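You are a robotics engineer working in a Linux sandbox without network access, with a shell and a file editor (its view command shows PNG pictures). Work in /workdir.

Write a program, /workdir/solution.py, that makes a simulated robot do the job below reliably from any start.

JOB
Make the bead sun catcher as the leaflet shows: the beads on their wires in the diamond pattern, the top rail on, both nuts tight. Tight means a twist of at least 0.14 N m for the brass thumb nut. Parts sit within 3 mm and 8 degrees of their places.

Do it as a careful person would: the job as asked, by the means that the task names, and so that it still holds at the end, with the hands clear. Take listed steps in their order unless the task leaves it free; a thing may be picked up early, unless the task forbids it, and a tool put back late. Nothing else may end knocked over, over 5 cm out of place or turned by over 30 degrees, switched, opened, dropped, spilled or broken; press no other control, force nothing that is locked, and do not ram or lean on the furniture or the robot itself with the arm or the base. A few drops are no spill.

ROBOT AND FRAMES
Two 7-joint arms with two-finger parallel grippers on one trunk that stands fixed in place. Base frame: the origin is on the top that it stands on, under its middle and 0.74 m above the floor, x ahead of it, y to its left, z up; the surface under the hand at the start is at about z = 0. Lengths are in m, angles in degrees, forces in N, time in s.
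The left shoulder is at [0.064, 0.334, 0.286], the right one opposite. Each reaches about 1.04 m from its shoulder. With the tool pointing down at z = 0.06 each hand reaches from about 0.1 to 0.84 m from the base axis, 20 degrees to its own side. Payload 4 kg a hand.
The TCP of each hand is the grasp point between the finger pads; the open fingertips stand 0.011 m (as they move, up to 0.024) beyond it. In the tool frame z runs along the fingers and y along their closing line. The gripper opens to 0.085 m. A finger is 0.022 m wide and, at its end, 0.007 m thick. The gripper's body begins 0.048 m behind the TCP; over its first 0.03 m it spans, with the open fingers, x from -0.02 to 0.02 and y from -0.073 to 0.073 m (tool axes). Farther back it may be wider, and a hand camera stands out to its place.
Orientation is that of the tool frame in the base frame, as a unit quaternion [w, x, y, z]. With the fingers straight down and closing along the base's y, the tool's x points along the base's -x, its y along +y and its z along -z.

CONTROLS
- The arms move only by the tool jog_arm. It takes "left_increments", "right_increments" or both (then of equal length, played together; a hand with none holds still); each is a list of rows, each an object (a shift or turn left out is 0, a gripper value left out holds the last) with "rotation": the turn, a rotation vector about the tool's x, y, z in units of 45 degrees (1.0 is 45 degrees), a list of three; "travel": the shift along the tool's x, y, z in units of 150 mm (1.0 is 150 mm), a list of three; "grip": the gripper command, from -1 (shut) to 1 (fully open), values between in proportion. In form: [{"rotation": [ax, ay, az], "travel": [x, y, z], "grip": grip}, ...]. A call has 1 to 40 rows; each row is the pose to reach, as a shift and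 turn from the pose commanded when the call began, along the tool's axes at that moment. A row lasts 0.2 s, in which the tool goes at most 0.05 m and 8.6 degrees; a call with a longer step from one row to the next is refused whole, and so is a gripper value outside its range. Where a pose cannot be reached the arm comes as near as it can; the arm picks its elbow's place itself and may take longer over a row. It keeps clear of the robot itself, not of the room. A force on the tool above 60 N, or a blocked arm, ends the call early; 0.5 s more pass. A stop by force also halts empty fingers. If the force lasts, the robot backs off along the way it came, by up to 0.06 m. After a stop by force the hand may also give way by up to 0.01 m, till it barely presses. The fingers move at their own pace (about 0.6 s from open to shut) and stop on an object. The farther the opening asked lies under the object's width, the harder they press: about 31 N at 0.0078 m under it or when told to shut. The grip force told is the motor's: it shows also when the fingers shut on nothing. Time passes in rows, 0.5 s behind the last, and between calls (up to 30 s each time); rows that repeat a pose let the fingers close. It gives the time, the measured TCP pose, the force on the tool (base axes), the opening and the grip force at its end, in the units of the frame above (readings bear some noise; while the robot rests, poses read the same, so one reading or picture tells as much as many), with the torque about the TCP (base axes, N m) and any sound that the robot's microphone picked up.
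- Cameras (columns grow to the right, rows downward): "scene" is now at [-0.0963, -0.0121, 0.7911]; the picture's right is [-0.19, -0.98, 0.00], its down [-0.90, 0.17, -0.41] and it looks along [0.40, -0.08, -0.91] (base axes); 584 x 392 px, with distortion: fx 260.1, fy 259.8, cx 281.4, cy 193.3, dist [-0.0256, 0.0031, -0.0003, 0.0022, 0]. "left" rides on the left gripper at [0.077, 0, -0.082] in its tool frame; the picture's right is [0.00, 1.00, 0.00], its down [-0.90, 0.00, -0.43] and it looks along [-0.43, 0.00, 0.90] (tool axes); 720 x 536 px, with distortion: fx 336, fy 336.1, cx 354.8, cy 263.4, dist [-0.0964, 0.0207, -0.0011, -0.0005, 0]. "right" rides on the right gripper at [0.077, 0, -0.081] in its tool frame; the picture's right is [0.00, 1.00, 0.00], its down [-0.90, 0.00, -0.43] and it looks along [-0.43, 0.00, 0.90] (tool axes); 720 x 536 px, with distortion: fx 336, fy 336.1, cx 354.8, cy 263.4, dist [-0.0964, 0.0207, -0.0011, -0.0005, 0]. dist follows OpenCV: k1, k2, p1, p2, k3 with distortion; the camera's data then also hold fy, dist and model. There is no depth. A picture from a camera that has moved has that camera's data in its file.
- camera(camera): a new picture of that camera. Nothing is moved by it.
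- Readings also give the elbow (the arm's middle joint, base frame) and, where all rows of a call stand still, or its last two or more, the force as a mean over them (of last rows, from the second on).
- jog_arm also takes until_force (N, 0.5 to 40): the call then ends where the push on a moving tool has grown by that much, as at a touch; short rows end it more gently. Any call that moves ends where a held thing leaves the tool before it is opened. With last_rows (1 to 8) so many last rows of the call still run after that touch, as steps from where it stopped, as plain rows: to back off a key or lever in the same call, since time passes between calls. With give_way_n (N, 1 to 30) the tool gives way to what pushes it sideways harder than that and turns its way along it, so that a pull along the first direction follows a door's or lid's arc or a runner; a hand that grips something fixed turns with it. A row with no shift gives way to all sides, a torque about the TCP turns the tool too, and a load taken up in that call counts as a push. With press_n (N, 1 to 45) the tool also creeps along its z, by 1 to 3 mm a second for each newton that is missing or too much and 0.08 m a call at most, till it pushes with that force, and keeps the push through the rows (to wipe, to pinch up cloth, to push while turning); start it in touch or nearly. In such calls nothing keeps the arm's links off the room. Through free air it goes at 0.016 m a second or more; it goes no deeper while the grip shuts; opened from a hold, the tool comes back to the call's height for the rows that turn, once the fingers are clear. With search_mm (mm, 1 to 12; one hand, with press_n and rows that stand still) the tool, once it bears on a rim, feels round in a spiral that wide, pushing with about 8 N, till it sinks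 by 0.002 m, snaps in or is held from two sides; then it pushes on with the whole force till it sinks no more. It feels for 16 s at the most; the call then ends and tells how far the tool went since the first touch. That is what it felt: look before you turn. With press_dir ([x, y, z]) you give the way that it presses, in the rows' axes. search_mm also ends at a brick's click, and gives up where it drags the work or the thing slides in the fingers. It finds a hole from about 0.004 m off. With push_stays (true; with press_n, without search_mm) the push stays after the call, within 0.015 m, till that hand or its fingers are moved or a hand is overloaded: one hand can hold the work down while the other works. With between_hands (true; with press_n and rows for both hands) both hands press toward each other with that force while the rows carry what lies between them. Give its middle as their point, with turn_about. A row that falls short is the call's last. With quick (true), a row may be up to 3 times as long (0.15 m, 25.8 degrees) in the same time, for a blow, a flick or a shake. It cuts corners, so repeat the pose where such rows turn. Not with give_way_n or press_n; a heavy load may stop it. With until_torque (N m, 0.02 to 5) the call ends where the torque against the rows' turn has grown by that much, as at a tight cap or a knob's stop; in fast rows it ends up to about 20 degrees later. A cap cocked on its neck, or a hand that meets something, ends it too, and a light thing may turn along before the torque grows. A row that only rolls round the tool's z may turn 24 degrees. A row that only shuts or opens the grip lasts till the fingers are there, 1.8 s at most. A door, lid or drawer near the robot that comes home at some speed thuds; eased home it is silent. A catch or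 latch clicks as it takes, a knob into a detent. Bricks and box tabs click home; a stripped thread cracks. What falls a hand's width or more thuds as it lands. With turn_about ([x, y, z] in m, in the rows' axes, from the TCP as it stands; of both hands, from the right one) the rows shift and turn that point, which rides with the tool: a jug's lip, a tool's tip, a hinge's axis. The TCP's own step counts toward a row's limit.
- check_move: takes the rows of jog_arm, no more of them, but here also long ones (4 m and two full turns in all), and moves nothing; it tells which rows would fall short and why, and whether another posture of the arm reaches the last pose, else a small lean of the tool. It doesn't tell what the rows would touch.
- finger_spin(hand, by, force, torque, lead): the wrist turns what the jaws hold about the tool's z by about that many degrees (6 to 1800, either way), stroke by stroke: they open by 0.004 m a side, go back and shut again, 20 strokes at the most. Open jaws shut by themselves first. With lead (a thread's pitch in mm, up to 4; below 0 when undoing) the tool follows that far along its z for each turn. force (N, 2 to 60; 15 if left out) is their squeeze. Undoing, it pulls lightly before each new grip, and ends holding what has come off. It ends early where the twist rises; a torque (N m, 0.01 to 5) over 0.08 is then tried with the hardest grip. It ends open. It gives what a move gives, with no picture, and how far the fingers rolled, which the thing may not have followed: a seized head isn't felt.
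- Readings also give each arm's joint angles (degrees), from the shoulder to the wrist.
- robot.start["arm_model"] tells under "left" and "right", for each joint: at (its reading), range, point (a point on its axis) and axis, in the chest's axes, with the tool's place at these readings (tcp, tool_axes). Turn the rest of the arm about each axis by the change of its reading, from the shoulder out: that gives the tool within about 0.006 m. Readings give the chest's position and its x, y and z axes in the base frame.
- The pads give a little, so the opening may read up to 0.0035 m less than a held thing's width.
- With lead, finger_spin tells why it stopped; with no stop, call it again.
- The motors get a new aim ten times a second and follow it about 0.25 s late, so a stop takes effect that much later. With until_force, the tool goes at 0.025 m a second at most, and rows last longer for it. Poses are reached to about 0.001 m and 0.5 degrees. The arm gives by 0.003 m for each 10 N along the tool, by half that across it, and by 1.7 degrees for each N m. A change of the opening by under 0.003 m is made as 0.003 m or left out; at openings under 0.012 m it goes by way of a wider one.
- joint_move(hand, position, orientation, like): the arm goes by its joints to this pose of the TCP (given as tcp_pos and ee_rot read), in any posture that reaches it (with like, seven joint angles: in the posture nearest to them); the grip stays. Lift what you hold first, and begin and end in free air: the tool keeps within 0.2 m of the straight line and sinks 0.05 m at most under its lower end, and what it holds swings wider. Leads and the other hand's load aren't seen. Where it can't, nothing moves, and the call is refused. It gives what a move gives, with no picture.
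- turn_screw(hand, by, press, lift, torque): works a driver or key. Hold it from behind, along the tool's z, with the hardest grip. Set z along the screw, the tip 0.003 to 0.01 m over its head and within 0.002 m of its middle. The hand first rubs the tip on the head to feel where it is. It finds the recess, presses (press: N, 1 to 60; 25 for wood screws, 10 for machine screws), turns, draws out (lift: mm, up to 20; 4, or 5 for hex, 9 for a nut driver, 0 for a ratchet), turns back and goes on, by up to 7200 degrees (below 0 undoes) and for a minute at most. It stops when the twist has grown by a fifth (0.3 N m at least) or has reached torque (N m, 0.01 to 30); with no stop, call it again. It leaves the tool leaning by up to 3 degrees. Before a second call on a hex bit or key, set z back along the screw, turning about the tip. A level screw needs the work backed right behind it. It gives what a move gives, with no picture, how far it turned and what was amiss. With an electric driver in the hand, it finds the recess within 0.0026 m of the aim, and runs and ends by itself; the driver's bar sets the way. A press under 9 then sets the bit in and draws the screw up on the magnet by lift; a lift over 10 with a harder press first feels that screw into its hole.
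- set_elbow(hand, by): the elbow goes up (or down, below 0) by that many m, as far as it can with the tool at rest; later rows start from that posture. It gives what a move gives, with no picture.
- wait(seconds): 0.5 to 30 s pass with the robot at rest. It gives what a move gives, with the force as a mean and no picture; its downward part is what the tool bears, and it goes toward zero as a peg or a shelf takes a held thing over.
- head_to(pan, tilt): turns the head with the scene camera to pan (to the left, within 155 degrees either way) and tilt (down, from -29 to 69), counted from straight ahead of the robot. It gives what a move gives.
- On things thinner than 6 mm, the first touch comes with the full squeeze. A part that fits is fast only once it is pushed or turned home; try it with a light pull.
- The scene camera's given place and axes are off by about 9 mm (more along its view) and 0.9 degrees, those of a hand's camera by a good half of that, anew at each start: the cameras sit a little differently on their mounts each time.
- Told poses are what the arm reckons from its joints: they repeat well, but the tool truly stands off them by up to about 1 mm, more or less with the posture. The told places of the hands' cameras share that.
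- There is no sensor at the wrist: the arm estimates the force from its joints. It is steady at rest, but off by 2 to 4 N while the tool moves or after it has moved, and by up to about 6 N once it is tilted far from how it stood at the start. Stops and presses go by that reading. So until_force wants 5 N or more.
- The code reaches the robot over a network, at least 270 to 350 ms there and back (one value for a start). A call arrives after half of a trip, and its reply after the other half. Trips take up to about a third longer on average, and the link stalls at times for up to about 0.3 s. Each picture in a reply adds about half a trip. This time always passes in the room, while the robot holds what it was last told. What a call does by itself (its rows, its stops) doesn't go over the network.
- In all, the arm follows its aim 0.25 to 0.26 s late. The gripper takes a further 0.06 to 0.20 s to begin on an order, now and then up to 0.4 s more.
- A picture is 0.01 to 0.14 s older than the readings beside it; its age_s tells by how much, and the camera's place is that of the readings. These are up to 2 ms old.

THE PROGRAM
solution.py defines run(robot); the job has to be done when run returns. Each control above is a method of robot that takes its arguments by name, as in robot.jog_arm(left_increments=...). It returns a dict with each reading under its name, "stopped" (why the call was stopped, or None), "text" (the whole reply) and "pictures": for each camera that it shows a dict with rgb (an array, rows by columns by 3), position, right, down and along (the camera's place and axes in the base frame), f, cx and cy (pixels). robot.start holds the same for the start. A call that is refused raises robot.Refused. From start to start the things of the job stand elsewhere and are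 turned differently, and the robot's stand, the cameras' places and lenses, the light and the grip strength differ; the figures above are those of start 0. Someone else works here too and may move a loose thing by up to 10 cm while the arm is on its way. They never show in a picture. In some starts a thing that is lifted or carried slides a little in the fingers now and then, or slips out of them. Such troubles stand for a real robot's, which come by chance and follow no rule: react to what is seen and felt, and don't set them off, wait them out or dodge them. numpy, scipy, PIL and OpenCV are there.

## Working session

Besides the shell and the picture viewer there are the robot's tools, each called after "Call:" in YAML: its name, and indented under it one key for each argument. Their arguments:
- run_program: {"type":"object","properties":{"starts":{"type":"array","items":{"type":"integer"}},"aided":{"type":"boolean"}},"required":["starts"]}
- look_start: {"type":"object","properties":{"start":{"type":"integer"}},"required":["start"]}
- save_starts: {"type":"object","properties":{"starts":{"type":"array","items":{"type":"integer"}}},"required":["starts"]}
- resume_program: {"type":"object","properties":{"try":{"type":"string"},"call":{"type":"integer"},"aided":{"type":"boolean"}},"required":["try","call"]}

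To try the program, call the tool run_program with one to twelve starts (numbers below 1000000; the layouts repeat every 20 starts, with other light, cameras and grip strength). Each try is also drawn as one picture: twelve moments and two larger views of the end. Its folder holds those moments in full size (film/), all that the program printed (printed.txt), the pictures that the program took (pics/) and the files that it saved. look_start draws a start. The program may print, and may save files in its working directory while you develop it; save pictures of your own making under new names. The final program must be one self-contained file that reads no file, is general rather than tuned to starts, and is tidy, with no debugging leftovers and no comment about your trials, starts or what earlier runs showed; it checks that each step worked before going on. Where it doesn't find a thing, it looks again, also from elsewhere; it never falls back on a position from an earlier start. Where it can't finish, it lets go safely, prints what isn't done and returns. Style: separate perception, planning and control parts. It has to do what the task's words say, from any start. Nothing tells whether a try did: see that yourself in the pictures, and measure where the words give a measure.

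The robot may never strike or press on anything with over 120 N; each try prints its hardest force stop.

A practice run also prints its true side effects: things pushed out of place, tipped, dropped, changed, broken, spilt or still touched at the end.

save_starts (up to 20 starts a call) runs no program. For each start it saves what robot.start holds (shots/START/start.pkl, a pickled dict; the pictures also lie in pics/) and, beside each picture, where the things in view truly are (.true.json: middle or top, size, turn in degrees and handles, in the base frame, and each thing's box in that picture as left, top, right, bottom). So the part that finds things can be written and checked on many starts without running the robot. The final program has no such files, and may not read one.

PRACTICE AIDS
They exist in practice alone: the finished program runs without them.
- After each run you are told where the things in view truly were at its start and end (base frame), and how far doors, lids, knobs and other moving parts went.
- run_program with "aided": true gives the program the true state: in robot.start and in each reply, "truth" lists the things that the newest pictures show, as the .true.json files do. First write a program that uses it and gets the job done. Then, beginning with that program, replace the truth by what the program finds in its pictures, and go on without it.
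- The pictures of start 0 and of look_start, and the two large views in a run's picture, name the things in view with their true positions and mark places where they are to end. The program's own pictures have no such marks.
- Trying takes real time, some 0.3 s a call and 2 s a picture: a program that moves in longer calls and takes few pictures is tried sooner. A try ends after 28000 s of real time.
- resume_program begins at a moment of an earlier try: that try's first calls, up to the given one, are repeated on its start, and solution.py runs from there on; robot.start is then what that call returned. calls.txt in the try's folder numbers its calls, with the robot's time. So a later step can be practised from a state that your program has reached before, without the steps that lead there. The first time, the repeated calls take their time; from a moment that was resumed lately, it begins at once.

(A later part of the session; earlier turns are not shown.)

```bash
cd /workdir; cat solution.py; cd dev; cat devlog.py harness.py digest.sh shots.py t_plan.py data.py prep.py; ls ../runs ../data
```

```text
import sys; sys.path.insert(0,'/workdir/dev')
from job import *
def run(robot):
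    Job(robot).work()
import numpy as np, os, time, pickle
_f=None; clock=[0.0]; ncall=[0]; t0=time.time(); last={}
def fmt(a):
    if isinstance(a,np.ndarray): return '['+' '.join(fmt(x) for x in a)+']' if a.ndim else fmt(float(a))
    if isinstance(a,(tuple,list)): return '('+' '.join(fmt(x) for x in a)+')'
    if isinstance(a,(float,np.floating)): return ('%.4f'%a if abs(a)<1 else '%.1f'%a)
    return str(a)
def note(*a):
    global _f
    if _f is None: _f=open('log.txt','a') if 'runs' in os.getcwd() else open('/tmp/devlog.txt','w')
    print('%.0f'%clock[0],*[fmt(x) for x in a],file=_f,flush=True)
def call(control,args,reply):
    ncall[0]+=1
    if 'clock' in reply: clock[0]=reply['clock']
    if control=='camera':
        note(f'  #{ncall[0]} camera',args['camera'],'rt %.0f'%(time.time()-t0)); 
        p=reply['pictures'][args['camera']]
        if 'runs' in os.getcwd():
            import cv2
            os.makedirs('shots',exist_ok=True)
            pickle.dump(dict(cam=args['camera'],tag=ncall[0],pic={k:v for k,v in p.items() if k!='rgb'},jpg=cv2.imencode('.png',p['rgb'])[1],read=dict(last),truth=reply.get('truth')),open(f'shots/{ncall[0]}.pkl','wb'))
        return
    extra=[l for l in reply['text'].split('\n') if not l.startswith(('clock','left_','right_','chest','head')) and 'joints allow' not in l and l.strip()]
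    if control=='check_move':
        if 'every row' not in reply['text']: note(f'  #{ncall[0]} check',reply['text'][:330].replace('\n',' '))
        return
    last.update({k:v for k,v in reply.items() if k not in('pictures','truth')})
    hs=[h for h in('left','right') if h+'_increments' in args or args.get('hand')==h] or ['left','right']
    for h in hs:
        o={k:v for k,v in args.items() if not k.endswith('increments') and k not in('hand','like','orientation','position')}
        note(f'  #{ncall[0]}',control,h[0],len(args.get(h+'_increments',[])),o or '',np.array(reply[h+'_tcp_pos']),'J',[int(j) for j in reply[h+'_joint angles']],'F',[round(f) for f in reply[h+'_wrist_force']],'op',reply[h+'_opening'],round(float(reply[h+'_gripper_force'])),reply['stopped'] or '',' | '.join(extra)[:500])
# dev only: checkpoints for resume_program
import pickle, os, sys, glob
import model, devlog
SH={s.name:s for s in(model.BEAD,model.SPACER,model.NUT,model.RAIL,model.BASE,model.MAT,model.LEAFLET)}
class P(pickle.Pickler):
    def persistent_id(s,o):
        if isinstance(o,model.Shape): return ('shape',o.name)
        if type(o).__name__=='Link': return ('link',)
def dump(job):
    if 'runs' not in os.getcwd(): return
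    os.makedirs('ckpt',exist_ok=True)
    with open(f'ckpt/{devlog.ncall[0]}.pkl','wb') as f: P(f).dump(job)
def load(run,n,link):
    class U(pickle.Unpickler):
        def persistent_load(s,p): return SH[p[1]] if p[0]=='shape' else link
    d=sorted(glob.glob(f'/workdir/runs/{run}*'))[-1]; devlog.ncall[0]=n
    if link is not None: devlog.last.update({k:v for k,v in link.readings.items() if k not in('pictures','truth')})
    return U(open(f'{d}/ckpt/{n}.pkl','rb')).load()
#!/bin/bash
# anomalies of a run
for d in /workdir/runs/$1_*; do echo "== $(basename $d) $(grep -m1 ' world ' $d/log.txt)"; grep -E "FAILED|NOT SEATED|LOST|REPLAN| survey | gone | new | check |held None|base .* False|stopped in|joint_move|Refused|PROBLEM" $d/log.txt | sed -E 's/stopped in row [0-9]+ \((left|right) hand\)//; s/; the commanded.*//; s/J \([^)]*\)//' | awk '$1>25' | cut -c1-${2:-170}; done
import pickle,sys,glob,os,cv2,numpy as np
sys.path.insert(0,'/workdir'); sys.path.insert(0,'/workdir/dev')
from mont import mont
def rundir(r): return r if '/' in r else sorted(glob.glob(f'/workdir/runs/{r}*'))[-1]
def shot(r,n):
    d=pickle.load(open(f'{rundir(r)}/shots/{n}.pkl','rb')); d['pic']['rgb']=cv2.imdecode(d['jpg'],1); return d
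if __name__=='__main__':
    r,out,cols,scale=sys.argv[1],sys.argv[2],int(sys.argv[3]),float(sys.argv[4]); box=eval(sys.argv[5]) if sys.argv[5]!='-' else (0,0,720,536)
    ims=[]
    for n in sys.argv[6:]:
        i=shot(r,n)['pic']['rgb'][box[1]:box[3],box[0]:box[2],::-1]; i=cv2.resize(i,None,fx=scale,fy=scale,interpolation=cv2.INTER_CUBIC if scale>1 else cv2.INTER_AREA)
        cv2.putText(i,n,(3,14),0,0.5,(0,255,255),1); ims.append(i)
    while len(ims)%cols: ims.append(ims[0]*0)
    cv2.imwrite(f'/workdir/v/{out}.png',np.vstack([np.hstack(ims[k:k+cols]) for k in range(0,len(ims),cols)]))
import sys; sys.path.insert(0,'/workdir/dev')
from prep import *
from plan import *
import types
SH={s.name:s for s in(BEAD,SPACER,NUT,RAIL,BASE,MAT,LEAFLET)}
def pk(p): return (p.shape.name,p.colour,p.pose.p,p.pose.R,p.score)
def un(t): return Part(SH[t[0]],t[1],Pose(t[2],t[3]),t[4])
def world(s):
    f=f'/workdir/data/world{s}.pkl'
    if not os.path.exists(f):
        cams,views,truth=cal(s); w=World(views); pickle.dump(([pk(p) for p in [w.mat,w.leaflet,w.base]+w.loose],w.clutter),open(f,'wb'))
    P,c=pickle.load(open(f,'rb')); w=World.__new__(World); w.mat,w.leaflet,w.base,*w.loose=map(un,P); w.clutter=c; w.filled=[]
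    return w
class H:
    def __init__(s,n,S): s.name=n; s.arm=Arm(S['arm_model'][n],np.array(S['chest position']))
    def effort(s,q): return 0
if __name__=='__main__':
  for s in eval(sys.argv[1]):
    w=world(s); S=pickle.load(open(f'/workdir/shots/{s}/start.pkl','rb')); hands=[H(n,S) for n in('left','right')]; P=Planner(w,hands); out=[]; t0=time.time(); tm=0
    inv=[sum(p.shape is k for p in w.loose) for k in(BEAD,SPACER,NUT,RAIL)]
    for step in assembly_steps():
        for slot in step:
            for k in range(4):
                t=time.time(); m=P.best_move(w.spare(slot),slot); tm=max(tm,time.time()-t)
                if not m:
                    out.append(f'FAIL {slot.label} '+str([(p.pose.p.round(3).tolist(),round(p.pose.axis[2],2)) for p in w.spare(slot)]).replace('np.float64','')); w.filled.append(slot)
                    if w.spare(slot): w.loose.remove(w.spare(slot)[0])
                    break
                if m.cost>2.2: out.append(f"{m.part.name.replace(' bead','')}({m.part.pose.p[0]:.2f},{m.part.pose.p[1]:.2f},{angle_between(m.part.pose.axis,UP):.0f}){m.hand.name[0]} t{attitude_angles(m.grasp.R)[1]:.0f}>{attitude_angles(m.release.R)[1]:.0f}{'' if m.slot else 'MAT'} c{m.cost:.1f}")
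                if m.slot: w.loose.remove(m.part); w.filled.append(slot); break
                m.part.pose=m.release@m.held; m.part.pose=standing_pose(m.part) or m.part.pose
    print(s,inv,'%.0fs/%.0f'%(time.time()-t0,tm),' | '.join(out),flush=True)
import pickle,sys,time
sys.path.insert(0,'/workdir/dev'); sys.path.insert(0,'/workdir')
from percep import *
from lib0 import q2R
from mont import mont
np.set_printoptions(suppress=True,linewidth=200,precision=4)
def load(s,usecam=False):
    L=pickle.load(open(f'/workdir/data/s{s}.pkl','rb')) if isinstance(s,int) else pickle.load(open(s,'rb'))
    cams={};views=[];truth=[]
    for l in L:
        if l['cam']=='scene': continue
        h=l['cam'];p=l['pic'];S=l['read']
        if h not in cams: cams[h]=Camera(p)
        tool=Pose(S[h+'_tcp_pos'],q2R(S[h+'_ee_rot']))
        if usecam: tool=Pose(p['position'],Rotation.from_matrix(np.stack([p['right'],p['down'],p['along']],1)).as_matrix())@CAMERA_MOUNT.inverse()
        v=View(cams[h],p['rgb'],tool,S[h+'_opening']); v.rgb=p['rgb']; v.hand=h; v.tag=l['tag']; views.append(v)
        for t in l['truth'] or []:
            if not any(t['name']==u['name'] and np.linalg.norm(np.subtract(t['centre'],u['centre']))<0.005 for u in truth): truth.append(t)
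    return cams,views,truth
COL={'red':(0,0,255),'orange':(0,128,255),'gold':(0,255,255),'green':(0,255,0),'blue':(255,0,0),'wood':(140,180,220),'brown':(128,0,128),'white':(255,255,255)}
def maskpic(v):
    o=(v.rgb[...,::-1]*0.35).astype(np.uint8)
    for k in('wood','brown','white','gold','orange','red','green','blue'): o[v.masks[k]>0]=COL[k]
    f=v.clear_of(())>0; o[~f]=(v.rgb[...,::-1][~f]*0.7+40)
    return o
def draw(v,parts,scale=1,others=()):
    o=cv2.resize(v.rgb[...,::-1].copy(),None,fx=scale,fy=scale,interpolation=cv2.INTER_CUBIC)
    for p in parts:
        pts,n,k=contour(p,v,[q for q in others if q is not p])
        for (u,w),kk in zip((v.project(pts)+0.5)*scale-0.5,k): cv2.circle(o,(int(round(u)),int(round(w))),0 if scale<3 else 1,[(0,255,0),(255,255,0),(255,0,255)][kk],-1)
    return o
def crop(v,parts,at,r=40,scale=4,others=()):
    u,w=v.project(np.asarray(at)).round().astype(int); o=draw(v,parts,scale,others); R=r*scale
    o=cv2.copyMakeBorder(o,R,R,R,R,cv2.BORDER_CONSTANT); u=int(np.clip(u,0,719))*scale; w=int(np.clip(w,0,535))*scale
    return o[w:w+2*R,u:u+2*R]
from data import *
from detect import *
import os
def cal(s):
    cams,views,truth=load(s); f=f'/workdir/data/cal{s}.pkl'
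    if os.path.exists(f):
        for h,(p,R) in pickle.load(open(f,'rb')).items(): cams[h].mount=Pose(p,R)
    else:
        calibrate(views); pickle.dump({h:(c.mount.p,c.mount.R) for h,c in cams.items()},open(f,'wb'))
    return cams,views,truth
def up(m,k=255): return np.clip(m[::-1,::-1]*k,0,255).astype(np.uint8)
../data:
big0.pkl
big1.pkl
big10.pkl
big11.pkl
big12.pkl
big13.pkl
big14.pkl
big15.pkl
big16.pkl
big17.pkl
big18.pkl
big19.pkl
big2.pkl
big3.pkl
big4.pkl
big5.pkl
big6.pkl
big7.pkl
big8.pkl
big9.pkl
c15.pkl
c3.pkl
c6.pkl
c7.pkl
cal0.pkl
cal1.pkl
cal10.pkl
cal11.pkl
cal12.pkl
cal13.pkl
cal14.pkl
cal15.pkl
cal16.pkl
cal17.pkl
cal18.pkl
cal19.pkl
cal2.pkl
cal3.pkl
cal4.pkl
cal5.pkl
cal6.pkl
cal7.pkl
cal8.pkl
cal9.pkl
found0.pkl
found1.pkl
found10.pkl
found11.pkl
found12.pkl
found13.pkl
found14.pkl
found15.pkl
found16.pkl
found17.pkl
found18.pkl
found19.pkl
found2.pkl
found3.pkl
found4.pkl
found5.pkl
found6.pkl
found7.pkl
found8.pkl
found9.pkl
s0.pkl
s1.pkl
s10.pkl
s11.pkl
s12.pkl
s13.pkl
s14.pkl
s15.pkl
s16.pkl
s17.pkl
s18.pkl
s19.pkl
s2.pkl
s3.pkl
s4.pkl
s5.pkl
s6.pkl
s7.pkl
s8.pkl
s9.pkl
world0.pkl
world1.pkl
world10.pkl
world11.pkl
world12.pkl
world13.pkl
world14.pkl
world15.pkl
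world16.pkl
world17.pkl
world18.pkl
world19.pkl
world2.pkl
world3.pkl
world4.pkl
world5.pkl
world6.pkl
world7.pkl
world8.pkl
world9.pkl

../runs:
002_start7
003_start7
004_start0
004_start11
004_start15
004_start9
005_start0
005_start1
005_start10
005_start11
005_start2
005_start3
005_start4
005_start5
005_start6
005_start7
005_start8
005_start9
006_start12
006_start13
006_start14
006_start15
006_start16
006_start17
006_start18
006_start19
007_start7
008_start15
008_start3
008_start6
008_start7
009_start14
010_start14
011_start14
012_start14
013_start14
014_start14
015_start0
015_start3
015_start4
015_start7
```

```bash
cd /workdir; dev/digest.sh 015 200 | grep -v " check " | head -120
```

```text
== 015_start0 41 world [0.3047 -0.0868 0.0341] 0.5057 (17 2 2 1)
117 PICK FAILED 0.0005
149   #58 jog_arm r 10 {'until_force': 6} [0.3039 -0.1157 0.0641]  F (-1 2 2) op 0.0232 31 : the force on the tool changed by as much as was asked
158 new white bead [0.3617 -0.4065 0.0131] [-0.0000 -0.0003 1.0000] 0.5842
405 gone rail [0.0863 -0.0121 0.0045] 0.2119 1.0
441 new spacer [0.2090 0.4149 0.0257] [0.7859 0.1873 0.5893] 0.4015
524 new rail [0.0841 -0.0116 0.0029] [0.0191 0.0013 0.9998] 0.7256
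575   #290 joint_move l 0  [0.4206 0.2195 0.2997]  F (1 0 0) op 0.0364 0  
605   #304 joint_move l 0  [0.4195 0.2204 0.2993]  F (0 -2 1) op 0.0216 31  
613   #309 jog_arm l 11 {'until_force': 6} [0.3138 0.0279 0.1682]  F (2 -3 2) op 0.0216 31 : the force on the tool changed by as much as was asked
621   #315 jog_arm l 11 {'until_force': 6} [0.3135 0.0283 0.1681]  F (1 -3 1) op 0.0216 31 : the force on the tool changed by as much as was asked
629   #321 jog_arm l 11 {'until_force': 6} [0.3140 0.0296 0.1686]  F (1 -2 1) op 0.0216 31 : the force on the tool changed by as much as was asked
645 base [-0.5887 -2.6 -0.1922] 0.0036 0.5114 False
== 015_start3 32 world [0.3492 0.0074 0.0341] 0.5366 (17 2 2 1)
545   #274 joint_move l 0  [0.4203 0.2198 0.3000]  F (1 -1 -1) op 0.0319 0  
603 survey (2 1 2 1)
949 survey (2 0 1 0)
985 REPLAN [-60.0 -40.1 0.0000] False
1000 new nut [0.4204 0.2577 0.0203] [-0.4874 0.8728 0.0281] 0.5719
1061 survey (2 0 1 0)
1089   #477 joint_move l 0  [0.4199 0.2203 0.3004]  F (0 2 0) op 0.0847 0  
== 015_start4 30 world [0.3495 0.0070 0.0342] 0.4703 (17 2 2 1)
203   #94 jog_arm l 10 {'until_force': 6} [0.3510 0.0661 0.0642]  F (0 0 3) op 0.0231 44 : the force on the tool changed by as much as was asked
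399 held None
442 gone spacer [0.4302 0.2701 0.0439] 0.4516 1.0
467   #242 joint_move l 0  [0.4196 0.2202 0.3004]  F (0 0 1) op 0.0231 44  
470 held None
475   #247 jog_arm l 8 {'until_force': 6} [0.3508 0.0539 0.1286]  F (4 0 0) op 0.0231 44 : the force on the tool changed by as much as was asked
477 held None
484   #253 jog_arm l 8 {'until_force': 6} [0.3506 0.0541 0.1109]  F (0 0 1) op 0.0231 44 : the force on the tool changed by as much as was asked
524 base [0.1683 -1.2 -0.3344] -0.0675 0.6785 False
587 survey (2 1 2 1)
== 015_start7 30 world [0.3494 0.0071 0.0343] 0.5251 (17 2 2 1)
91   #32 jog_arm l 10 {'until_force': 6} [0.3496 -0.0512 0.0639]  F (-2 0 0) op 0.0232 23 : the force on the tool changed by as much as was asked
300 gone nut [0.2211 0.3297 0.0088] 0.6795 1.0
341 PICK FAILED 0.0008
347 new white bead [0.4223 -0.2464 0.0229] [-0.0000 -0.0003 1.0000] 0.7084
499 new nut [0.2217 0.3302 0.0076] [0.0000 -0.0000 1.0000] 0.6431
549 base [0.1027 0.5727 0.2441] -0.0669 0.6728 False
568 held None
852   #364 joint_move l 0  [0.4199 0.2199 0.2999]  F (0 0 -1) op 0.0336 0  
890 REPLAN [0.0000 -37.6 0.0000] False
925   #403 jog_arm l 7 {'until_force': 6} [0.3509 0.1062 0.1467]  F (1 0 2) op 0.0215 23 : the force on the tool changed by as much as was asked
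```

View /workdir/start0/pics/000_scene.png

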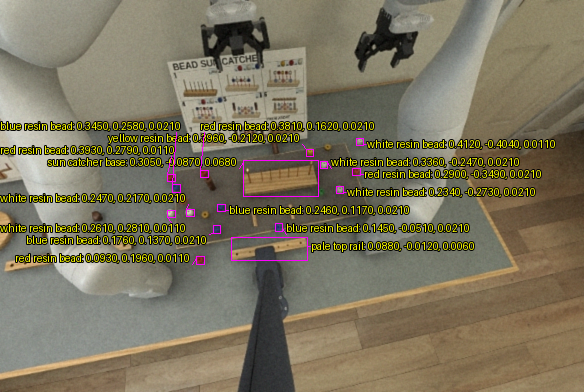

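```bash
cd /workdir; awk '$1>=925 && $1<=1110' runs/015_start3/log.txt | cut -c1-330 | sed -E 's/; the commanded.*//' | head -120
```

```text
925   #375 jog_arm l 21  [0.4005 0.3999 0.1911] J (-1 13 11 114 -3 51 60) F (1 2 1) op 0.0359 0  
928   #377 jog_arm r 8  [0.3997 -0.3996 0.1909] J (115 -24 113 116 27 56 28) F (0 1 1) op 0.0325 0  
930   #378 jog_arm l 2  [0.3999 0.3994 0.1891] J (-1 13 11 114 -3 51 60) F (0 3 1) op 0.0851 0  
930   #378 jog_arm r 2  [0.4002 -0.4000 0.1905] J (115 -25 113 115 27 57 28) F (0 1 1) op 0.0851 0  
930   #379 camera left rt 1390
930   #380 camera right rt 1392
934   #381 jog_arm l 10  [0.4004 0.2702 0.1901] J (23 13 17 115 -4 51 -24) F (0 3 2) op 0.0851 0  
934   #381 jog_arm r 10  [0.4000 -0.2701 0.1896] J (148 -17 132 116 16 52 -44) F (-1 0 2) op 0.0851 0  
934   #382 camera left rt 1397
934   #383 camera right rt 1398
937   #384 jog_arm l 4  [0.4102 0.1402 0.2006] J (30 24 9 97 -10 67 -27) F (1 2 -1) op 0.0851 0  
937   #384 jog_arm r 4  [0.4103 -0.1400 0.2008] J (166 -32 127 98 19 69 -54) F (-1 2 3) op 0.0851 0  
937   #385 camera left rt 1402
937   #386 camera right rt 1404
940   #387 jog_arm l 5  [0.2702 0.1398 0.1898] J (43 6 2 124 0 49 -31) F (1 2 0) op 0.0851 0  
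940   #387 jog_arm r 5  [0.2700 -0.1400 0.1904] J (158 -12 110 126 15 50 -47) F (0 0 1) op 0.0851 0  
940   #388 camera left rt 1408
940   #389 camera right rt 1409
945   #390 jog_arm l 14  [0.3299 0.2397 0.1904] J (9 8 14 126 -27 54 122) F (2 3 -1) op 0.0851 0  
945   #390 jog_arm r 14  [0.3306 -0.2400 0.1892] J (116 -52 77 126 38 61 42) F (2 0 2) op 0.0851 0  
945   #391 camera left rt 1415
945   #392 camera right rt 1416
949   #393 jog_arm l 10  [0.4001 0.2200 0.1994] J (32 9 4 120 17 43 109) F (0 1 0) op 0.0851 0  
949   #393 jog_arm r 10  [0.3994 -0.2195 0.2009] J (146 -42 83 122 59 76 62) F (-1 0 1) op 0.0851 0  
949   #394 camera left rt 1421
949   #395 camera right rt 1423
949 slid 1.1 1.1 [-0.4618 0.1136]
949 base [-0.6823 0.0356 0.0129] 0.1744 0.5891 True
949 survey (2 0 1 0)
949 MOVE nut 2 left [0.4102 0.3607 0.0085] [-130.0 53.0 0.0000] [-90.0 -37.0 0.0000] False 14.5
965   #397 jog_arm r 20  [0.3399 -0.4601 0.2593] J (85 -35 77 114 35 77 25) F (-1 2 2) op 0.0851 0  
970   #399 jog_arm l 17  [0.4374 0.3935 0.0846] J (-28 61 -6 73 -15 94 158) F (4 2 2) op 0.0365 0  
970   #400 camera left rt 1449
970 sharpen nut [0.4102 0.3607 0.0085] [0.4109 0.3598 0.0084] [-0.0001 -0.0001 -1.0000] 0.4094 (1.4 1.0)
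973   #401 jog_arm l 3  [0.4346 0.3790 0.0605] J (-23 64 -6 70 -11 94 162) F (4 2 2) op 0.0365 0  
976   #402 jog_arm l 2 {'until_force': 8} [0.4204 0.3681 0.0256] J (-24 66 -8 74 -10 89 162) F (4 1 4) op 0.0365 0  
977   #403 jog_arm l 1  [0.4204 0.3682 0.0256] J (-24 66 -8 74 -10 89 162) F (4 1 4) op 0.0220 40  
979   #404 jog_arm l 5  [0.4436 0.3862 0.0836] J (-25 63 -9 67 -10 98 160) F (3 2 0) op 0.0220 41  
985   #406 jog_arm l 21  [0.4147 0.2440 0.1017] J (55 41 26 106 16 56 46) F (-2 0 1) op 0.0220 41  
985   #407 camera left rt 1468
985 held [-3.0 0.1880 4.5] 3.2 0.4885
985 REPLAN [-60.0 -40.1 0.0000] False
989   #409 jog_arm l 11  [0.4263 0.2398 0.1024] J (46 51 29 88 1 77 39) F (1 2 1) op 0.0220 41  
989   #410 camera left rt 1476
989 held [-1.3 0.0505 2.5] 7.5 0.4840
992   #411 jog_arm l 3  [0.4269 0.2395 0.0496] J (46 56 29 88 0 72 38) F (1 1 3) op 0.0220 41  
994   #412 jog_arm l 7 {'until_force': 6} [0.4265 0.2402 0.0383] J (45 58 28 88 -1 71 38) F (0 1 4) op 0.0220 41  
995   #413 jog_arm l 1  [0.4265 0.2401 0.0384] J (45 57 28 88 -1 71 38) F (0 1 4) op 0.0344 0  
997   #414 jog_arm l 4  [0.4260 0.2399 0.1034] J (46 51 29 87 1 77 39) F (1 2 0) op 0.0344 0  
1000   #416 jog_arm l 9  [0.4492 0.2010 0.1075] J (47 54 29 78 0 84 38) F (0 1 2) op 0.0344 0  
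1000   #417 camera left rt 1489
1000 sharpen nut [0.4134 0.2623 0.0241] [0.4157 0.2582 0.0241] [-0.4820 0.8595 0.1699] 0.2368 (1.4 1.0)
1000 new nut [0.4204 0.2577 0.0203] [-0.4874 0.8728 0.0281] 0.5719
1000 MOVE nut 2 left [0.4204 0.2577 0.0203] [119.2 -37.0 -0.0000] [-120.0 51.4 0.0000] False 8.4
1009   #419 jog_arm l 25  [0.4075 0.2795 0.1855] J (24 31 67 125 -61 81 -26) F (3 1 1) op 0.0372 0  
1011   #420 jog_arm l 6  [0.4034 0.2870 0.1001] J (17 43 62 138 -80 76 -13) F (1 2 0) op 0.0372 0  
1011   #421 camera left rt 1499
1011 sharpen nut [0.4204 0.2577 0.0203] [0.4220 0.2567 0.0205] [-0.4869 0.8721 -0.0492] 0.6931 (2.0 1.0)
1013   #422 jog_arm l 2  [0.4107 0.2785 0.0755] J (17 47 58 138 -85 76 -10) F (1 5 -1) op 0.0372 0  
1016   #423 jog_arm l 2 {'until_force': 8} [0.4158 0.2674 0.0379] J (16 54 53 139 -94 77 -5) F (1 2 2) op 0.0372 0  
1017   #424 jog_arm l 1  [0.4158 0.2675 0.0380] J (16 54 53 139 -94 77 -5) F (2 2 2) op 0.0217 41  
1019   #425 jog_arm l 5  [0.4059 0.2857 0.0994] J (17 42 61 138 -81 75 -13) F (0 3 0) op 0.0217 40  
1019   #426 check left hand would fall short: row 15, 16, 17, 18 (row 15: joint 6, 7 at its end (1 is at the shoulder); short by 0.001 m and 28.0 degrees; another posture of the arm reaches the last pose)
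1019   #427 check left hand would fall short: row 3, 16, 17, 18 (row 3: joint 4 at its end (1 is at the shoulder); short by 0.018 m and 0.0 degrees; another posture of the arm reaches the last pose)
1026   #429 jog_arm l 27  [0.3980 0.2179 0.1025] J (30 63 68 106 -63 107 -174) F (3 2 0) op 0.0217 41  
1026   #430 camera left rt 1519
1029   #431 jog_arm l 3  [0.3974 0.2187 0.0485] J (28 68 64 107 -67 103 -170) F (2 2 2) op 0.0217 41  
1031   #432 jog_arm l 7 {'until_force': 6} [0.3973 0.2177 0.0374] J (27 69 63 107 -68 103 -170) F (3 1 2) op 0.0217 40  
1032   #433 jog_arm l 1  [0.3975 0.2177 0.0373] J (28 70 63 107 -68 103 -170) F (3 1 2) op 0.0344 0  
1034   #434 jog_arm l 4  [0.3973 0.2179 0.1027] J (29 62 68 107 -62 106 -173) F (3 2 -2) op 0.0344 0  
1037   #436 jog_arm l 9  [0.4281 0.2703 0.1018] J (21 64 65 98 -60 108 -174) F (4 4 1) op 0.0344 0  
1037   #437 camera left rt 1529
1037 sharpen nut [0.3896 0.2043 0.0224] [0.3910 0.2074 0.0223] [-0.0001 -0.0001 1.0000] 0.3451 (0.5000 1.0)
1037   #438 check left hand would fall short: row 2, 3, 4, 5, 6 (row 2: joint 6, 7 at its end (1 is at the shoulder); short by 0.007 m and 0.0 degrees; another posture of the arm reaches the last pose)
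1037   #439 check left hand would fall short: row 2, 3, 4, 9, 10, 11, 12, 13, 14, 15, 16, 17 (row 2: joint 6, 7 at its end (1 is at the shoulder); short by 0.007 m and 0.0 degrees; another posture of the arm reaches the last pose)
1037   #440 check left hand would fall short: row 1, 2, 3, 15, 16, 17, 18, 19, 20, 21, 22, 23, 24 (row 1: joint 6, 7 at its end (1 is at the shoulder); short by 0.007 m and 0.0 degrees; another posture of the arm reaches the last pose)
1037   #441 check left hand would fall short: row 2, 3, 16, 17, 18, 19, 20, 21, 22, 23, 24, 25, 26, 27, 28 (row 2: joint 6, 7 at its end (1 is at the shoulder); short by 0.046 m and 0.0 degrees; another posture of the arm reaches the last pose)
1037   #442 check left hand would fall short: row 2, 3, 4, 5, 6, 7, 8, 9, 10 (row 2: joint 6, 7 at its end (1 is at the shoulder); short by 0.007 m and 0.0 degrees; another posture of the arm reaches the last pose)
1037   #443 check left hand would fall short: row 2, 3, 4, 5, 6, 7, 8, 9, 10, 11, 12, 13 (row 2: joint 6, 7 at its end (1 is at the shoulder); short by 0.007 m and 0.0 degrees; another posture of the arm reaches the last pose)
1037   #444 check left hand would fall short: row 2, 3, 4, 5, 6, 7, 8, 9, 10 (row 2: joint 6, 7 at its end (1 is at the shoulder); short by 0.007 m and 0.0 degrees; another posture of the arm reaches the last pose)
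1037   #445 check left hand would fall short: row 2, 3, 4, 5, 6, 7, 8, 9, 10, 11, 12, 13 (row 2: joint 6, 7 at its end (1 is at the shoulder); short by 0.007 m and 0.0 degrees; another posture of the arm reaches the last pose)
1037   #446 check left hand would fall short: row 2, 3, 4, 5, 6, 7, 8, 9, 10, 11, 12, 13, 14 (row 2: joint 6, 7 at its end (1 is at the shoulder); short by 0.007 m and 0.0 degrees; another posture of the arm reaches the last pose)
1037   #447 check left hand would fall short: row 2, 3, 4, 5, 6, 7, 8, 9, 10, 11, 12, 13, 14, 15, 16, 17, 18 (row 2: joint 6, 7 at its end (1 is at the shoulder); short by 0.007 m and 0.0 degrees; another posture of the arm reaches the last pose)
1037   #448 check left hand would fall short: row 2, 3, 4, 5, 6, 7, 8, 9, 10, 11, 12, 13, 14, 15, 16 (row 2: joint 6, 7 at its end (1 is at the shoulder); short by 0.007 m and 0.0 degrees; another posture of the arm reaches the last pose)
1037   #449 check left hand would fall short: row 2, 3, 4, 5, 6, 7, 8, 9, 10, 11, 12, 13, 14, 15, 16, 17, 18, 19, 20 (row 2: joint 6, 7 at its end (1 is at the shoulder); short by 0.007 m and 0.0 degrees; another posture of the arm reaches the last pose)
1037   #450 check left hand would fall short: row 1, 2, 3, 4, 5, 6, 16 (row 1: joint 6, 7 at its end (1 is at the shoulder); short by 0.007 m and 0.0 degrees; another posture of the arm reaches the last pose)
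1037   #451 check left hand would fall short: row 1, 2, 3, 4, 5, 6, 17, 18, 19, 20, 21, 22, 23, 24, 25, 26, 27, 28 (row 1: joint 6, 7 at its end (1 is at the shoulder); short by 0.007 m and 0.0 degrees; another posture of the arm reaches the last pose)
1046   #453 jog_arm r 11  [0.3604 -0.3494 0.2212] J (110 -41 77 119 41 75 41) F (0 0 3) op 0.0851 0  
1049   #454 jog_arm l 9  [0.3579 0.3507 0.2190] J (41 75 134 120 -50 117 -175) F (2 1 0) op 0.0847 0  
1049   #454 jog_arm r 9  [0.3601 -0.3506 0.2190] J (109 -41 77 120 42 75 41) F (0 0 2) op 0.0851 0  
1049   #455 camera left rt 1543
1049   #456 camera right rt 1545
1051   #457 jog_arm l 13  [0.3580 0.3507 0.2191] J (41 75 134 120 -50 117 -175) F (2 1 1) op 0.0847 0  left hand out of reach, approached as far as the arm can: row 1 (row 1: joint 6, 7 at its end (1 is at the shoulder); short by 0.015 m and 8.0 degrees)
1051   #457 jog_arm r 13  [0.3634 -0.3375 0.2211] J (111 -38 80 119 39 72 34) F (-2 -1 2) op 0.0851 0  left hand out of reach, approached as far as the arm can: row 1 (row 1: joint 6, 7 at its end (1 is at the shoulder); short by 0.015 m and 8.0 degrees)
1051   #458 camera left rt 1548
1051   #459 camera right rt 1549
1054   #460 jog_arm l 14  [0.3570 0.3507 0.2194] J (41 75 134 120 -50 117 -175) F (2 1 1) op 0.0847 0  left hand out of reach, approached as far as the arm can: row 1 (row 1: joint 6, 7 at its end (1 is at the shoulder); short by 0.016 m and 7.0 degrees)
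1054   #460 jog_arm r 14  [0.3576 -0.3232 0.2201] J (113 -34 82 120 37 70 28) F (-1 0 3) op 0.0851 0  left hand out of reach, approached as far as the arm can: row 1 (row 1: joint 6, 7 at its end (1 is at the shoulder); short by 0.016 m and 7.0 degrees)
1054   #461 camera left rt 1552
1054   #462 camera right rt 1554
1056   #463 jog_arm l 5  [0.3555 0.3469 0.2192] J (42 74 135 120 -50 117 -175) F (1 3 0) op 0.0847 0  left hand out of reach, approached as far as the arm can: row 1 (row 1: joint 6, 7 at its end (1 is at the shoulder); short by 0.034 m and 3.0 degrees)
1056   #463 jog_arm r 5  [0.3510 -0.2922 0.2202] J (114 -35 79 121 36 67 28) F (-1 1 2) op 0.0851 0  left hand out of reach, approached as far as the arm can: row 1 (row 1: joint 6, 7 at its end (1 is at the shoulder); short by 0.034 m and 3.0 degrees)
1056   #464 camera left rt 1557
1056   #465 camera right rt 1559
1061   #466 jog_arm l 15  [0.3203 0.1496 0.2192] J (89 61 119 117 -50 99 -141) F (2 3 0) op 0.0847 0  
1061   #466 jog_arm r 15  [0.3206 -0.1504 0.2203] J (154 -51 73 117 48 84 84) F (0 3 3) op 0.0851 0  
1061   #467 camera left rt 1564
1061   #468 camera right rt 1565
1061 slid 0.9634 0.9634 [-5.2 0.1377]
1061 base [0.7213 -0.0241 0.1441] -0.1517 0.4421 True
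1061 survey (2 0 1 0)
1061 MOVE nut 2 left [0.3934 0.2023 0.0191] [-66.3 20.0 -0.0000] [30.0 -42.7 -0.0000] False 6.8
1074   #470 jog_arm r 23  [0.3399 -0.4604 0.2605] J (87 -37 75 113 37 80 22) F (0 2 2) op 0.0851 0  
1074   #471 check left hand would fall short: row 11, 12, 13, 14, 15, 16, 17, 18, 19, 20, 21, 22, 23, 24 (row 11: joint 6, 7 at its end (1 is at the shoulder); short by 0.006 m and 9.0 degrees; another posture of the arm reaches the last pose)
1074   #472 check left hand would fall short: row 11, 12, 13, 14, 15, 16, 17, 18, 19, 20, 21, 22, 23, 24, 25 (row 11: joint 6, 7 at its end (1 is at the shoulder); short by 0.001 m and 6.0 degrees; another posture of the arm reaches the last pose)
1074   #473 check left hand would fall short: row 14, 15, 16, 17, 18, 19, 20, 21 (row 14: joint 6, 7 at its end (1 is at the shoulder); short by 0.002 m and 111.0 degrees; another posture of the arm reaches the last pose)
1074   #474 check left hand would fall short: row 14, 15, 16, 17, 18, 19, 20, 21 (row 14: joint 6, 7 at its end (1 is at the shoulder); short by 0.002 m and 104.0 degrees; another posture of the arm reaches the last pose)
1078   #476 jog_arm l 8  [0.4201 0.2200 0.3001] J (71 48 110 97 -45 99 -142) F (1 2 0) op 0.0847 0  
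1089   #477 joint_move l 0  [0.4199 0.2203 0.3004] J (-63 19 -82 106 4 57 47) F (0 2 0) op 0.0847 0  
1093   #479 jog_arm l 10  [0.3858 0.2217 0.1023] J (-34 30 -49 133 21 15 37) F (2 3 1) op 0.0359 0  
```

```bash
cd /workdir; grep -vE "jog_arm|camera| slid | base \[" runs/015_start3/log.txt | cut -c1-200 | sed -E 's/; the commanded.*//' | awk '($1<40) || ($1>=520 && $1<=690) || ($1>=900 && $1<=930) || $1>1090' | grep -v " check " | head -120
```

```text
7   #2 joint_move l 0  [0.4198 0.2200 0.3003] J (-17 14 -43 95 10 74 61) F (1 3 0) op 0.0851 0  
12   #3 joint_move r 0  [0.4202 -0.2199 0.2998] J (-16 14 -42 95 10 74 62) F (0 1 0) op 0.0851 0  
32 world [0.3492 0.0074 0.0341] 0.5366 (17 2 2 1)
32     rail [0.2391 0.0071 0.0227] 0.9999 0.6741
32     red bead [0.1753 0.2476 0.0123] 1.0000 0.5506
32     red bead [0.3604 -0.3022 0.0211] 1.0000 0.4752
32     red bead [0.4607 0.1775 0.0210] 1.0000 0.5875
32     red bead [0.1555 0.1574 0.0114] -0.0440 0.5097
32     blue bead [0.4166 0.2103 0.0212] 1.0000 0.6342
32     blue bead [0.2256 -0.3448 0.0122] 1.0000 0.4895
32     blue bead [0.2874 0.1893 0.0207] 1.0000 0.5500
32     blue bead [0.3285 0.1594 0.0208] 1.0000 0.5677
32     green bead [0.2866 -0.1611 0.0208] 1.0000 0.5572
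32     orange bead [0.3423 0.2868 0.0228] 1.0000 0.5106
32     nut [0.4098 0.3600 0.0093] -1.0000 0.5735
32     nut [0.4484 -0.2827 0.0183] 1.0000 0.4567
32     yellow bead [0.4131 0.0322 0.0209] 1.0000 0.5838
32     spacer [0.3630 0.3317 0.0353] 1.0000 0.5443
32     spacer [0.4454 -0.0262 0.0437] 1.0000 0.5441
32     white bead [0.3247 0.2360 0.0225] 1.0000 0.7022
32     white bead [0.2422 0.2258 0.0228] 1.0000 0.6436
32     white bead [0.3114 -0.2838 0.0221] 1.0000 0.5820
32     white bead [0.1401 -0.2654 0.0113] 1.0000 0.5767
32     white bead [0.4488 -0.1275 0.0206] 1.0000 0.5648
32     white bead [0.2843 -0.0859 0.0205] 1.0000 0.6172
32 MOVE blue bead of row 1, wire 1 left [0.4166 0.2103 0.0212] [-100.0 0.0000 0.0000] [-119.8 -0.0003 0.0000] True 0.2442
523 sharpen spacer [0.4454 -0.0262 0.0437] [0.4465 -0.0270 0.0438] [-0.0007 0.0002 1.0000] 0.3549 (0.8479 1.0)
523 MOVE spacer 1 left [0.3630 0.3317 0.0353] [-130.0 10.0 0.0000] [-179.9 10.0 0.0000] True 1.0
545   #274 joint_move l 0  [0.4203 0.2198 0.3000] J (-18 17 -37 92 1 77 111) F (1 -1 -1) op 0.0319 0  
548 sharpen spacer [0.3630 0.3317 0.0353] [0.3634 0.3319 0.0352] [-0.0007 0.0003 1.0000] 0.5206 (1.6 1.0)
561 held ([-0.9036 0.0492 2.0] 0.6109 0.6400)
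569 lowered 0.0909 0.0001
572 seat spacer 1 [-0.7897 0.2659 1.9] 0.4058 (1.8 1.0)
603 survey (2 1 2 1)
603 MOVE spacer 2 right [0.4455 -0.0263 0.0438] [120.0 0.0000 0.0000] [135.1 -0.0006 0.0000] True 0.1464
623 sharpen spacer [0.4455 -0.0263 0.0438] [0.4462 -0.0268 0.0438] [-0.0013 0.0001 1.0000] 0.4613 (1.7 1.0)
635 held ([-0.5431 -0.0078 0.3200] 0.5482 0.5636)
642 lowered 0.0911 -0.0001
646 seat spacer 2 [-0.0833 0.0527 0.0836] 0.4112 (1.7 1.0)
646 MOVE top rail right [0.2394 0.0069 0.0230] [90.2 -0.1340 0.0673] [90.1 0.0000 0.0000] True 0.2334
650 sharpen rail [0.2394 0.0069 0.0230] [0.2397 0.0070 0.0233] [-0.0086 0.0021 1.0000] 0.8373 (2.0 1.0)
662 held ([0.4718 0.0241 0.2277] 0.3957 0.7958)
667 lowered 0.0232 -0.0002
669 seat top rail [0.2153 -0.1050 -0.4550] 0.6568 (2.0 1.0)
669 MOVE nut 1 right [0.4483 -0.2828 0.0181] [60.0 0.0000 0.0000] [90.2 -0.0013 0.0000] True 0.1552
674 sharpen nut [0.4483 -0.2828 0.0181] [0.4479 -0.2833 0.0180] [-0.0002 -0.0002 1.0000] 0.5853 (1.9 1.0)
686 held ([0.9747 0.2132 -0.9085] 3.4 0.6105)
900 seat nut 1 [-0.4060 0.0274 -0.0528] 0.5707 (1.5 1.0)
900 MOVE nut 2 left [0.4100 0.3600 0.0089] [-130.0 60.0 0.0000] [-90.0 -30.0 0.0000] False 14.7
916 sharpen nut [0.4100 0.3600 0.0089] [0.4107 0.3596 0.0071] [0.0000 -0.0001 -1.0000] 0.4236 (1.3 1.0)
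1093 sharpen nut [0.3934 0.2023 0.0191] [0.3896 0.2066 0.0177] [0.0002 -0.0003 1.0000] 0.6165 (1.9 1.0)
1104 held [0.3450 0.3266 -0.6826] 5.2 0.6434
1112 sharpen nut [0.4153 0.2600 0.0197] [0.4138 0.2606 0.0164] [-0.0001 0.0002 1.0000] 0.5050 (1.8 1.0)
1112 MOVE nut 2 left [0.4138 0.2606 0.0164] [-120.0 0.0000 0.0000] [-136.3 -0.0005 0.0000] True 0.1643
1118 sharpen nut [0.4138 0.2606 0.0164] [0.4149 0.2609 0.0165] [0.0000 0.0002 1.0000] 0.5971 (1.8 1.0)
1130 held ([1.6 0.2350 -2.8] 3.8 0.6191)
1134 lowered 0.0051 0.0009
1194   #505 finger_spin l 0 {'by': 1080, 'torque': 0.07, 'lead': 1.25} [0.3517 0.1044 0.1449] J (-9 47 -78 112 51 66 172) F (2 3 1) op 0.0325 0  fingers rolled: 830.0 | strokes: 6
1194 nut [0.2411 0.2133 4.1] 0.5036 [-0.1418 0.2148 18.7]
1196 spun False 0.0041
1267   #508 finger_spin l 0 {'by': 1080, 'torque': 0.07, 'lead': 1.25} [0.3544 0.1045 0.1406] J (-8 46 -76 112 50 65 173) F (1 2 2) op 0.0319 0  fingers rolled: 900.0 | strokes: 6
1267 nut [0.3461 0.2164 1.7] 0.4910 [0.0356 0.1630 16.8]
1269 spun False 0.0017
1318   #511 finger_spin l 0 {'by': 1080, 'torque': 0.07, 'lead': 1.25} [0.3548 0.1051 0.1415] J (12 24 -32 114 18 45 38) F (0 3 -1) op 0.0325 0 the twist at the wrist rose to the torque asked for fing
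1318 nut [-0.0827 -0.1737 0.1103] 0.5527 [0.1099 0.4317 19.3]
1320 spun True 0.0001
1333   #514 finger_spin l 0 {'by': 200, 'torque': 0.17, 'force': 60} [0.3548 0.1050 0.1425] J (9 26 -36 113 20 46 51) F (2 3 0) op 0.0325 0 the twist at the wrist rose to the torque asked for fingers 
1346   #515 finger_spin l 0 {'by': 120, 'torque': 0.22, 'force': 60} [0.3548 0.1049 0.1425] J (9 26 -37 113 21 47 54) F (1 2 0) op 0.0325 0 the twist at the wrist rose to the torque asked for fingers 
1347 seat nut 2 [-0.0062 -0.0021 0.1388] 0.6154 (1.9 1.0)
```

```bash
cd /workdir; for s in 0 3 4 7; do grep " slid " runs/015_start$s/log.txt | awk '{d=$3-$4; if (d>0.015) print}' ; done; echo; grep -hE " base \[" runs/015_*/log.txt | awk '{print $(NF-1)}' | sort -n | head -8 | tr '\n' ' '; echo; grep -h " sharpen " runs/015_*/log.txt | awk '{print $3,$(NF-2),$(NF-1)}' | sort -k2 -n | head -14; echo; awk '$1>=575 && $1<=650' runs/015_start0/log.txt | grep -vE " check | slid " | cut -c1-170 | sed -E 's/J \([^)]*\)//'
```

```text
141 slid 0.9506 0.9350 [-0.9717 -21.4]
283 slid 0.7790 0.7254 [-1.2 -27.2]
645 slid 0.1525 0.0000 [55.7 354.4]
1318 slid 0.4336 0.3821 [3.6 76.8]
196 slid 0.8536 0.8228 [-0.1732 42.9]
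489 slid 0.1797 0.1422 [1.6 22.3]
524 slid 0.5677 0.4891 [-0.0045 18.4]
549 slid 0.4139 0.2386 [-15.4 -16.3]
688 slid 0.5027 0.4628 [0.9012 -82.5]
760 slid 0.4966 0.4599 [0.5208 -82.0]
1099 slid 0.5037 0.4497 [3.0 79.8]

0.4421 0.4703 0.5057 0.5114 0.5187 0.5251 0.5366 0.5402 
white 0.0039 (0.0000
white 0.0068 (0.0000
spacer 0.1627 (1.1
nut 0.2368 (1.4
nut 0.3451 (0.5000
spacer 0.3549 (0.8479
nut 0.4094 (1.4
nut 0.4236 (1.3
blue 0.4320 (2.0
spacer 0.4613 (1.7
spacer 0.4712 (2.0
red 0.4829 (2.0
red 0.4859 (2.0
spacer 0.4962 (1.9

575   #290 joint_move l 0  [0.4206 0.2195 0.2997]  F (1 0 0) op 0.0364 0  
580   #292 jog_arm l 17  [0.4523 -0.0944 0.1094]  F (0 1 0) op 0.0364 0  
580   #293 camera left rt 842
580 sharpen spacer [0.4510 -0.0947 0.0233] [0.4512 -0.0949 0.0231] [0.8947 0.0062 0.4467] 0.4712 (2.0 1.0)
582   #294 jog_arm l 2  [0.4555 -0.0944 0.0825]  F (1 0 -1) op 0.0316 0  
584   #295 jog_arm l 2 {'until_force': 8} [0.4520 -0.0950 0.0435]  F (2 0 0) op 0.0316 0  
586   #296 jog_arm l 1  [0.4521 -0.0951 0.0437]  F (2 0 0) op 0.0216 31  
588   #297 jog_arm l 5  [0.4571 -0.0955 0.1083]  F (-1 0 -1) op 0.0216 31  
594   #303 jog_arm l 16  [0.4189 0.2217 0.2982]  F (0 -1 -1) op 0.0216 31  
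605   #304 joint_move l 0  [0.4195 0.2204 0.2993]  F (0 -2 1) op 0.0216 31  
609   #306 jog_arm l 12  [0.3141 0.0276 0.1862]  F (1 -2 1) op 0.0216 31  
609   #307 camera left rt 871
609 held ([-1.0 0.0230 1.4] 1.0 0.6651)
609 base [-0.1980 -0.4886 0.0977] -0.1256 0.6275 True
611   #308 jog_arm l 2  [0.3142 0.0289 0.1741]  F (1 -2 0) op 0.0216 31  
613   #309 jog_arm l 11 {'until_force': 6} [0.3138 0.0279 0.1682]  F (2 -3 2) op 0.0216 31 stopped in row 6 (left hand): the force on the too
613 lowered 0.0017 0.0893
614   #310 jog_arm l 2  [0.3142 0.0289 0.1849]  F (2 -2 1) op 0.0216 31  
616   #311 jog_arm l 2  [0.3139 0.0287 0.1852]  F (1 -2 0) op 0.0216 31  
616   #312 camera left rt 879
616 held ([-0.0100 0.0070 0.0090] 0.1015 0.6663)
616 base [0.1934 -0.2797 0.0052] 0.1278 0.6053 True
618   #313 jog_arm l 2  [0.3135 0.0281 0.1740]  F (0 -2 1) op 0.0216 31  
619   #314 jog_arm l 2  [0.3146 0.0289 0.1740]  F (0 -3 0) op 0.0216 31  
621   #315 jog_arm l 11 {'until_force': 6} [0.3135 0.0283 0.1681]  F (1 -3 1) op 0.0216 31 stopped in row 6 (left hand): the force on the too
621 lowered 0.0018 0.0892
622   #316 jog_arm l 2  [0.3144 0.0296 0.1849]  F (1 -2 -1) op 0.0216 31  
624   #317 jog_arm l 2  [0.3141 0.0275 0.1853]  F (1 0 0) op 0.0216 30  
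624   #318 camera left rt 890
624 held ([-0.0927 -0.0285 0.1427] 0.6624 0.6508)
624 base [-0.5993 0.3440 -0.0889] -0.1478 0.6269 True
626   #319 jog_arm l 2  [0.3137 0.0311 0.1742]  F (1 -3 0) op 0.0216 31  
627   #320 jog_arm l 2  [0.3145 0.0297 0.1741]  F (0 -2 0) op 0.0216 30  
629   #321 jog_arm l 11 {'until_force': 6} [0.3140 0.0296 0.1686]  F (1 -2 1) op 0.0216 31 stopped in row 6 (left hand): the force on the too
629 lowered 0.0012 0.0898
630   #322 jog_arm l 2  [0.3141 0.0300 0.1853]  F (1 -1 -1) op 0.0216 31  
631   #323 jog_arm l 2  [0.3135 0.0282 0.1854]  F (2 -2 0) op 0.0216 30  
631   #324 camera left rt 900
631 held ([0.0245 0.0237 -0.0577] 0.0712 0.6517)
631 base [0.4427 -0.1356 0.0900] 0.0702 0.6455 True
633   #325 jog_arm l 2  [0.3138 0.0281 0.1737]  F (-1 -2 1) op 0.0216 30  
639   #326 jog_arm l 11 {'until_force': 6} [0.3144 0.0277 0.0787]  F (0 -2 1) op 0.0216 31  
639 lowered 0.0912 -0.0002
640   #327 jog_arm l 1  [0.3144 0.0277 0.0788]  F (0 -2 1) op 0.0308 0  
642   #328 jog_arm l 6  [0.3140 0.0288 0.1852]  F (0 -1 0) op 0.0308 0  
645   #330 jog_arm l 8  [0.3348 0.0953 0.1318]  F (2 -2 1) op 0.0308 0  
645   #331 camera left rt 919
645 base [-0.5887 -2.6 -0.1922] 0.0036 0.5114 False
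645 seat spacer 2 [-0.0014 -0.5607 -0.6552] 0.5825 (2.0 1.0)
645 MOVE top rail left [0.0841 -0.0116 0.0029] [-90.5 0.0854 -1.1] [-92.0 0.0000 0.0000] True 3.7
```

```bash
cd /workdir; for s in 4 7; do grep -B1 "held None" runs/015_start$s/log.txt | grep camera; done; grep -B1 -A0 "new spacer" runs/015_start0/log.txt; grep -B3 "new spacer" runs/015_start0/log.txt | grep camera; grep -B2 "gone" runs/015_start*/log.txt | grep camera; grep -B1 "523 sharpen" runs/015_start3/log.txt; grep -B1 -E "sharpen spacer.* 0.1627" runs/015_*/log.txt; cat dev/phase.py | head -12
```

```text
399   #206 camera left rt 586
470   #245 camera left rt 691
477   #250 camera left rt 702
568   #308 camera left rt 823
441 sharpen red bead [0.3922 0.2791 0.0117] [0.3926 0.2801 0.0096] [-0.0001 0.0000 1.0000] 0.5231 (1.9 1.0)
441 new spacer [0.2090 0.4149 0.0257] [0.7859 0.1873 0.5893] 0.4015
441   #220 camera left rt 656
runs/015_start0/log.txt-405   #201 camera right rt 606
runs/015_start4/log.txt-442   #231 camera left rt 645
runs/015_start7/log.txt-300   #152 camera left rt 444
523   #265 camera right rt 748
523 sharpen spacer [0.4454 -0.0262 0.0437] [0.4465 -0.0270 0.0438] [-0.0007 0.0002 1.0000] 0.3549 (0.8479 1.0)
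runs/015_start0/log.txt-558   #283 camera left rt 822
runs/015_start0/log.txt:558 sharpen spacer [0.2090 0.4149 0.0257] [0.2107 0.4196 0.0257] [0.7982 0.1931 0.5705] 0.1627 (1.1 1.0)
from data import *
from world import *
from shots import shot
def view_of(r,n,cams={},mount=None):
    d=shot(r,n); h=d['cam']; S=d['read']
    if (r,h) not in cams: cams[r,h]=Camera(d['pic'])
    if mount: cams[r,h].mount=mount
    v=View(cams[r,h],d['pic']['rgb'],Pose(S[h+'_tcp_pos'],q2R(S[h+'_ee_rot'])),S[h+'_opening']); v.rgb=d['pic']['rgb']; return v
def phase(v,nut,N=None):
    a=np.arange(360); out=[]
    for rad in (0.0102,0.0106,0.011):
        pts=nut.pose.p+np.c_[rad*np.cos(np.radians(a)),rad*np.sin(np.radians(a)),np.full(360,0.0078)]
```

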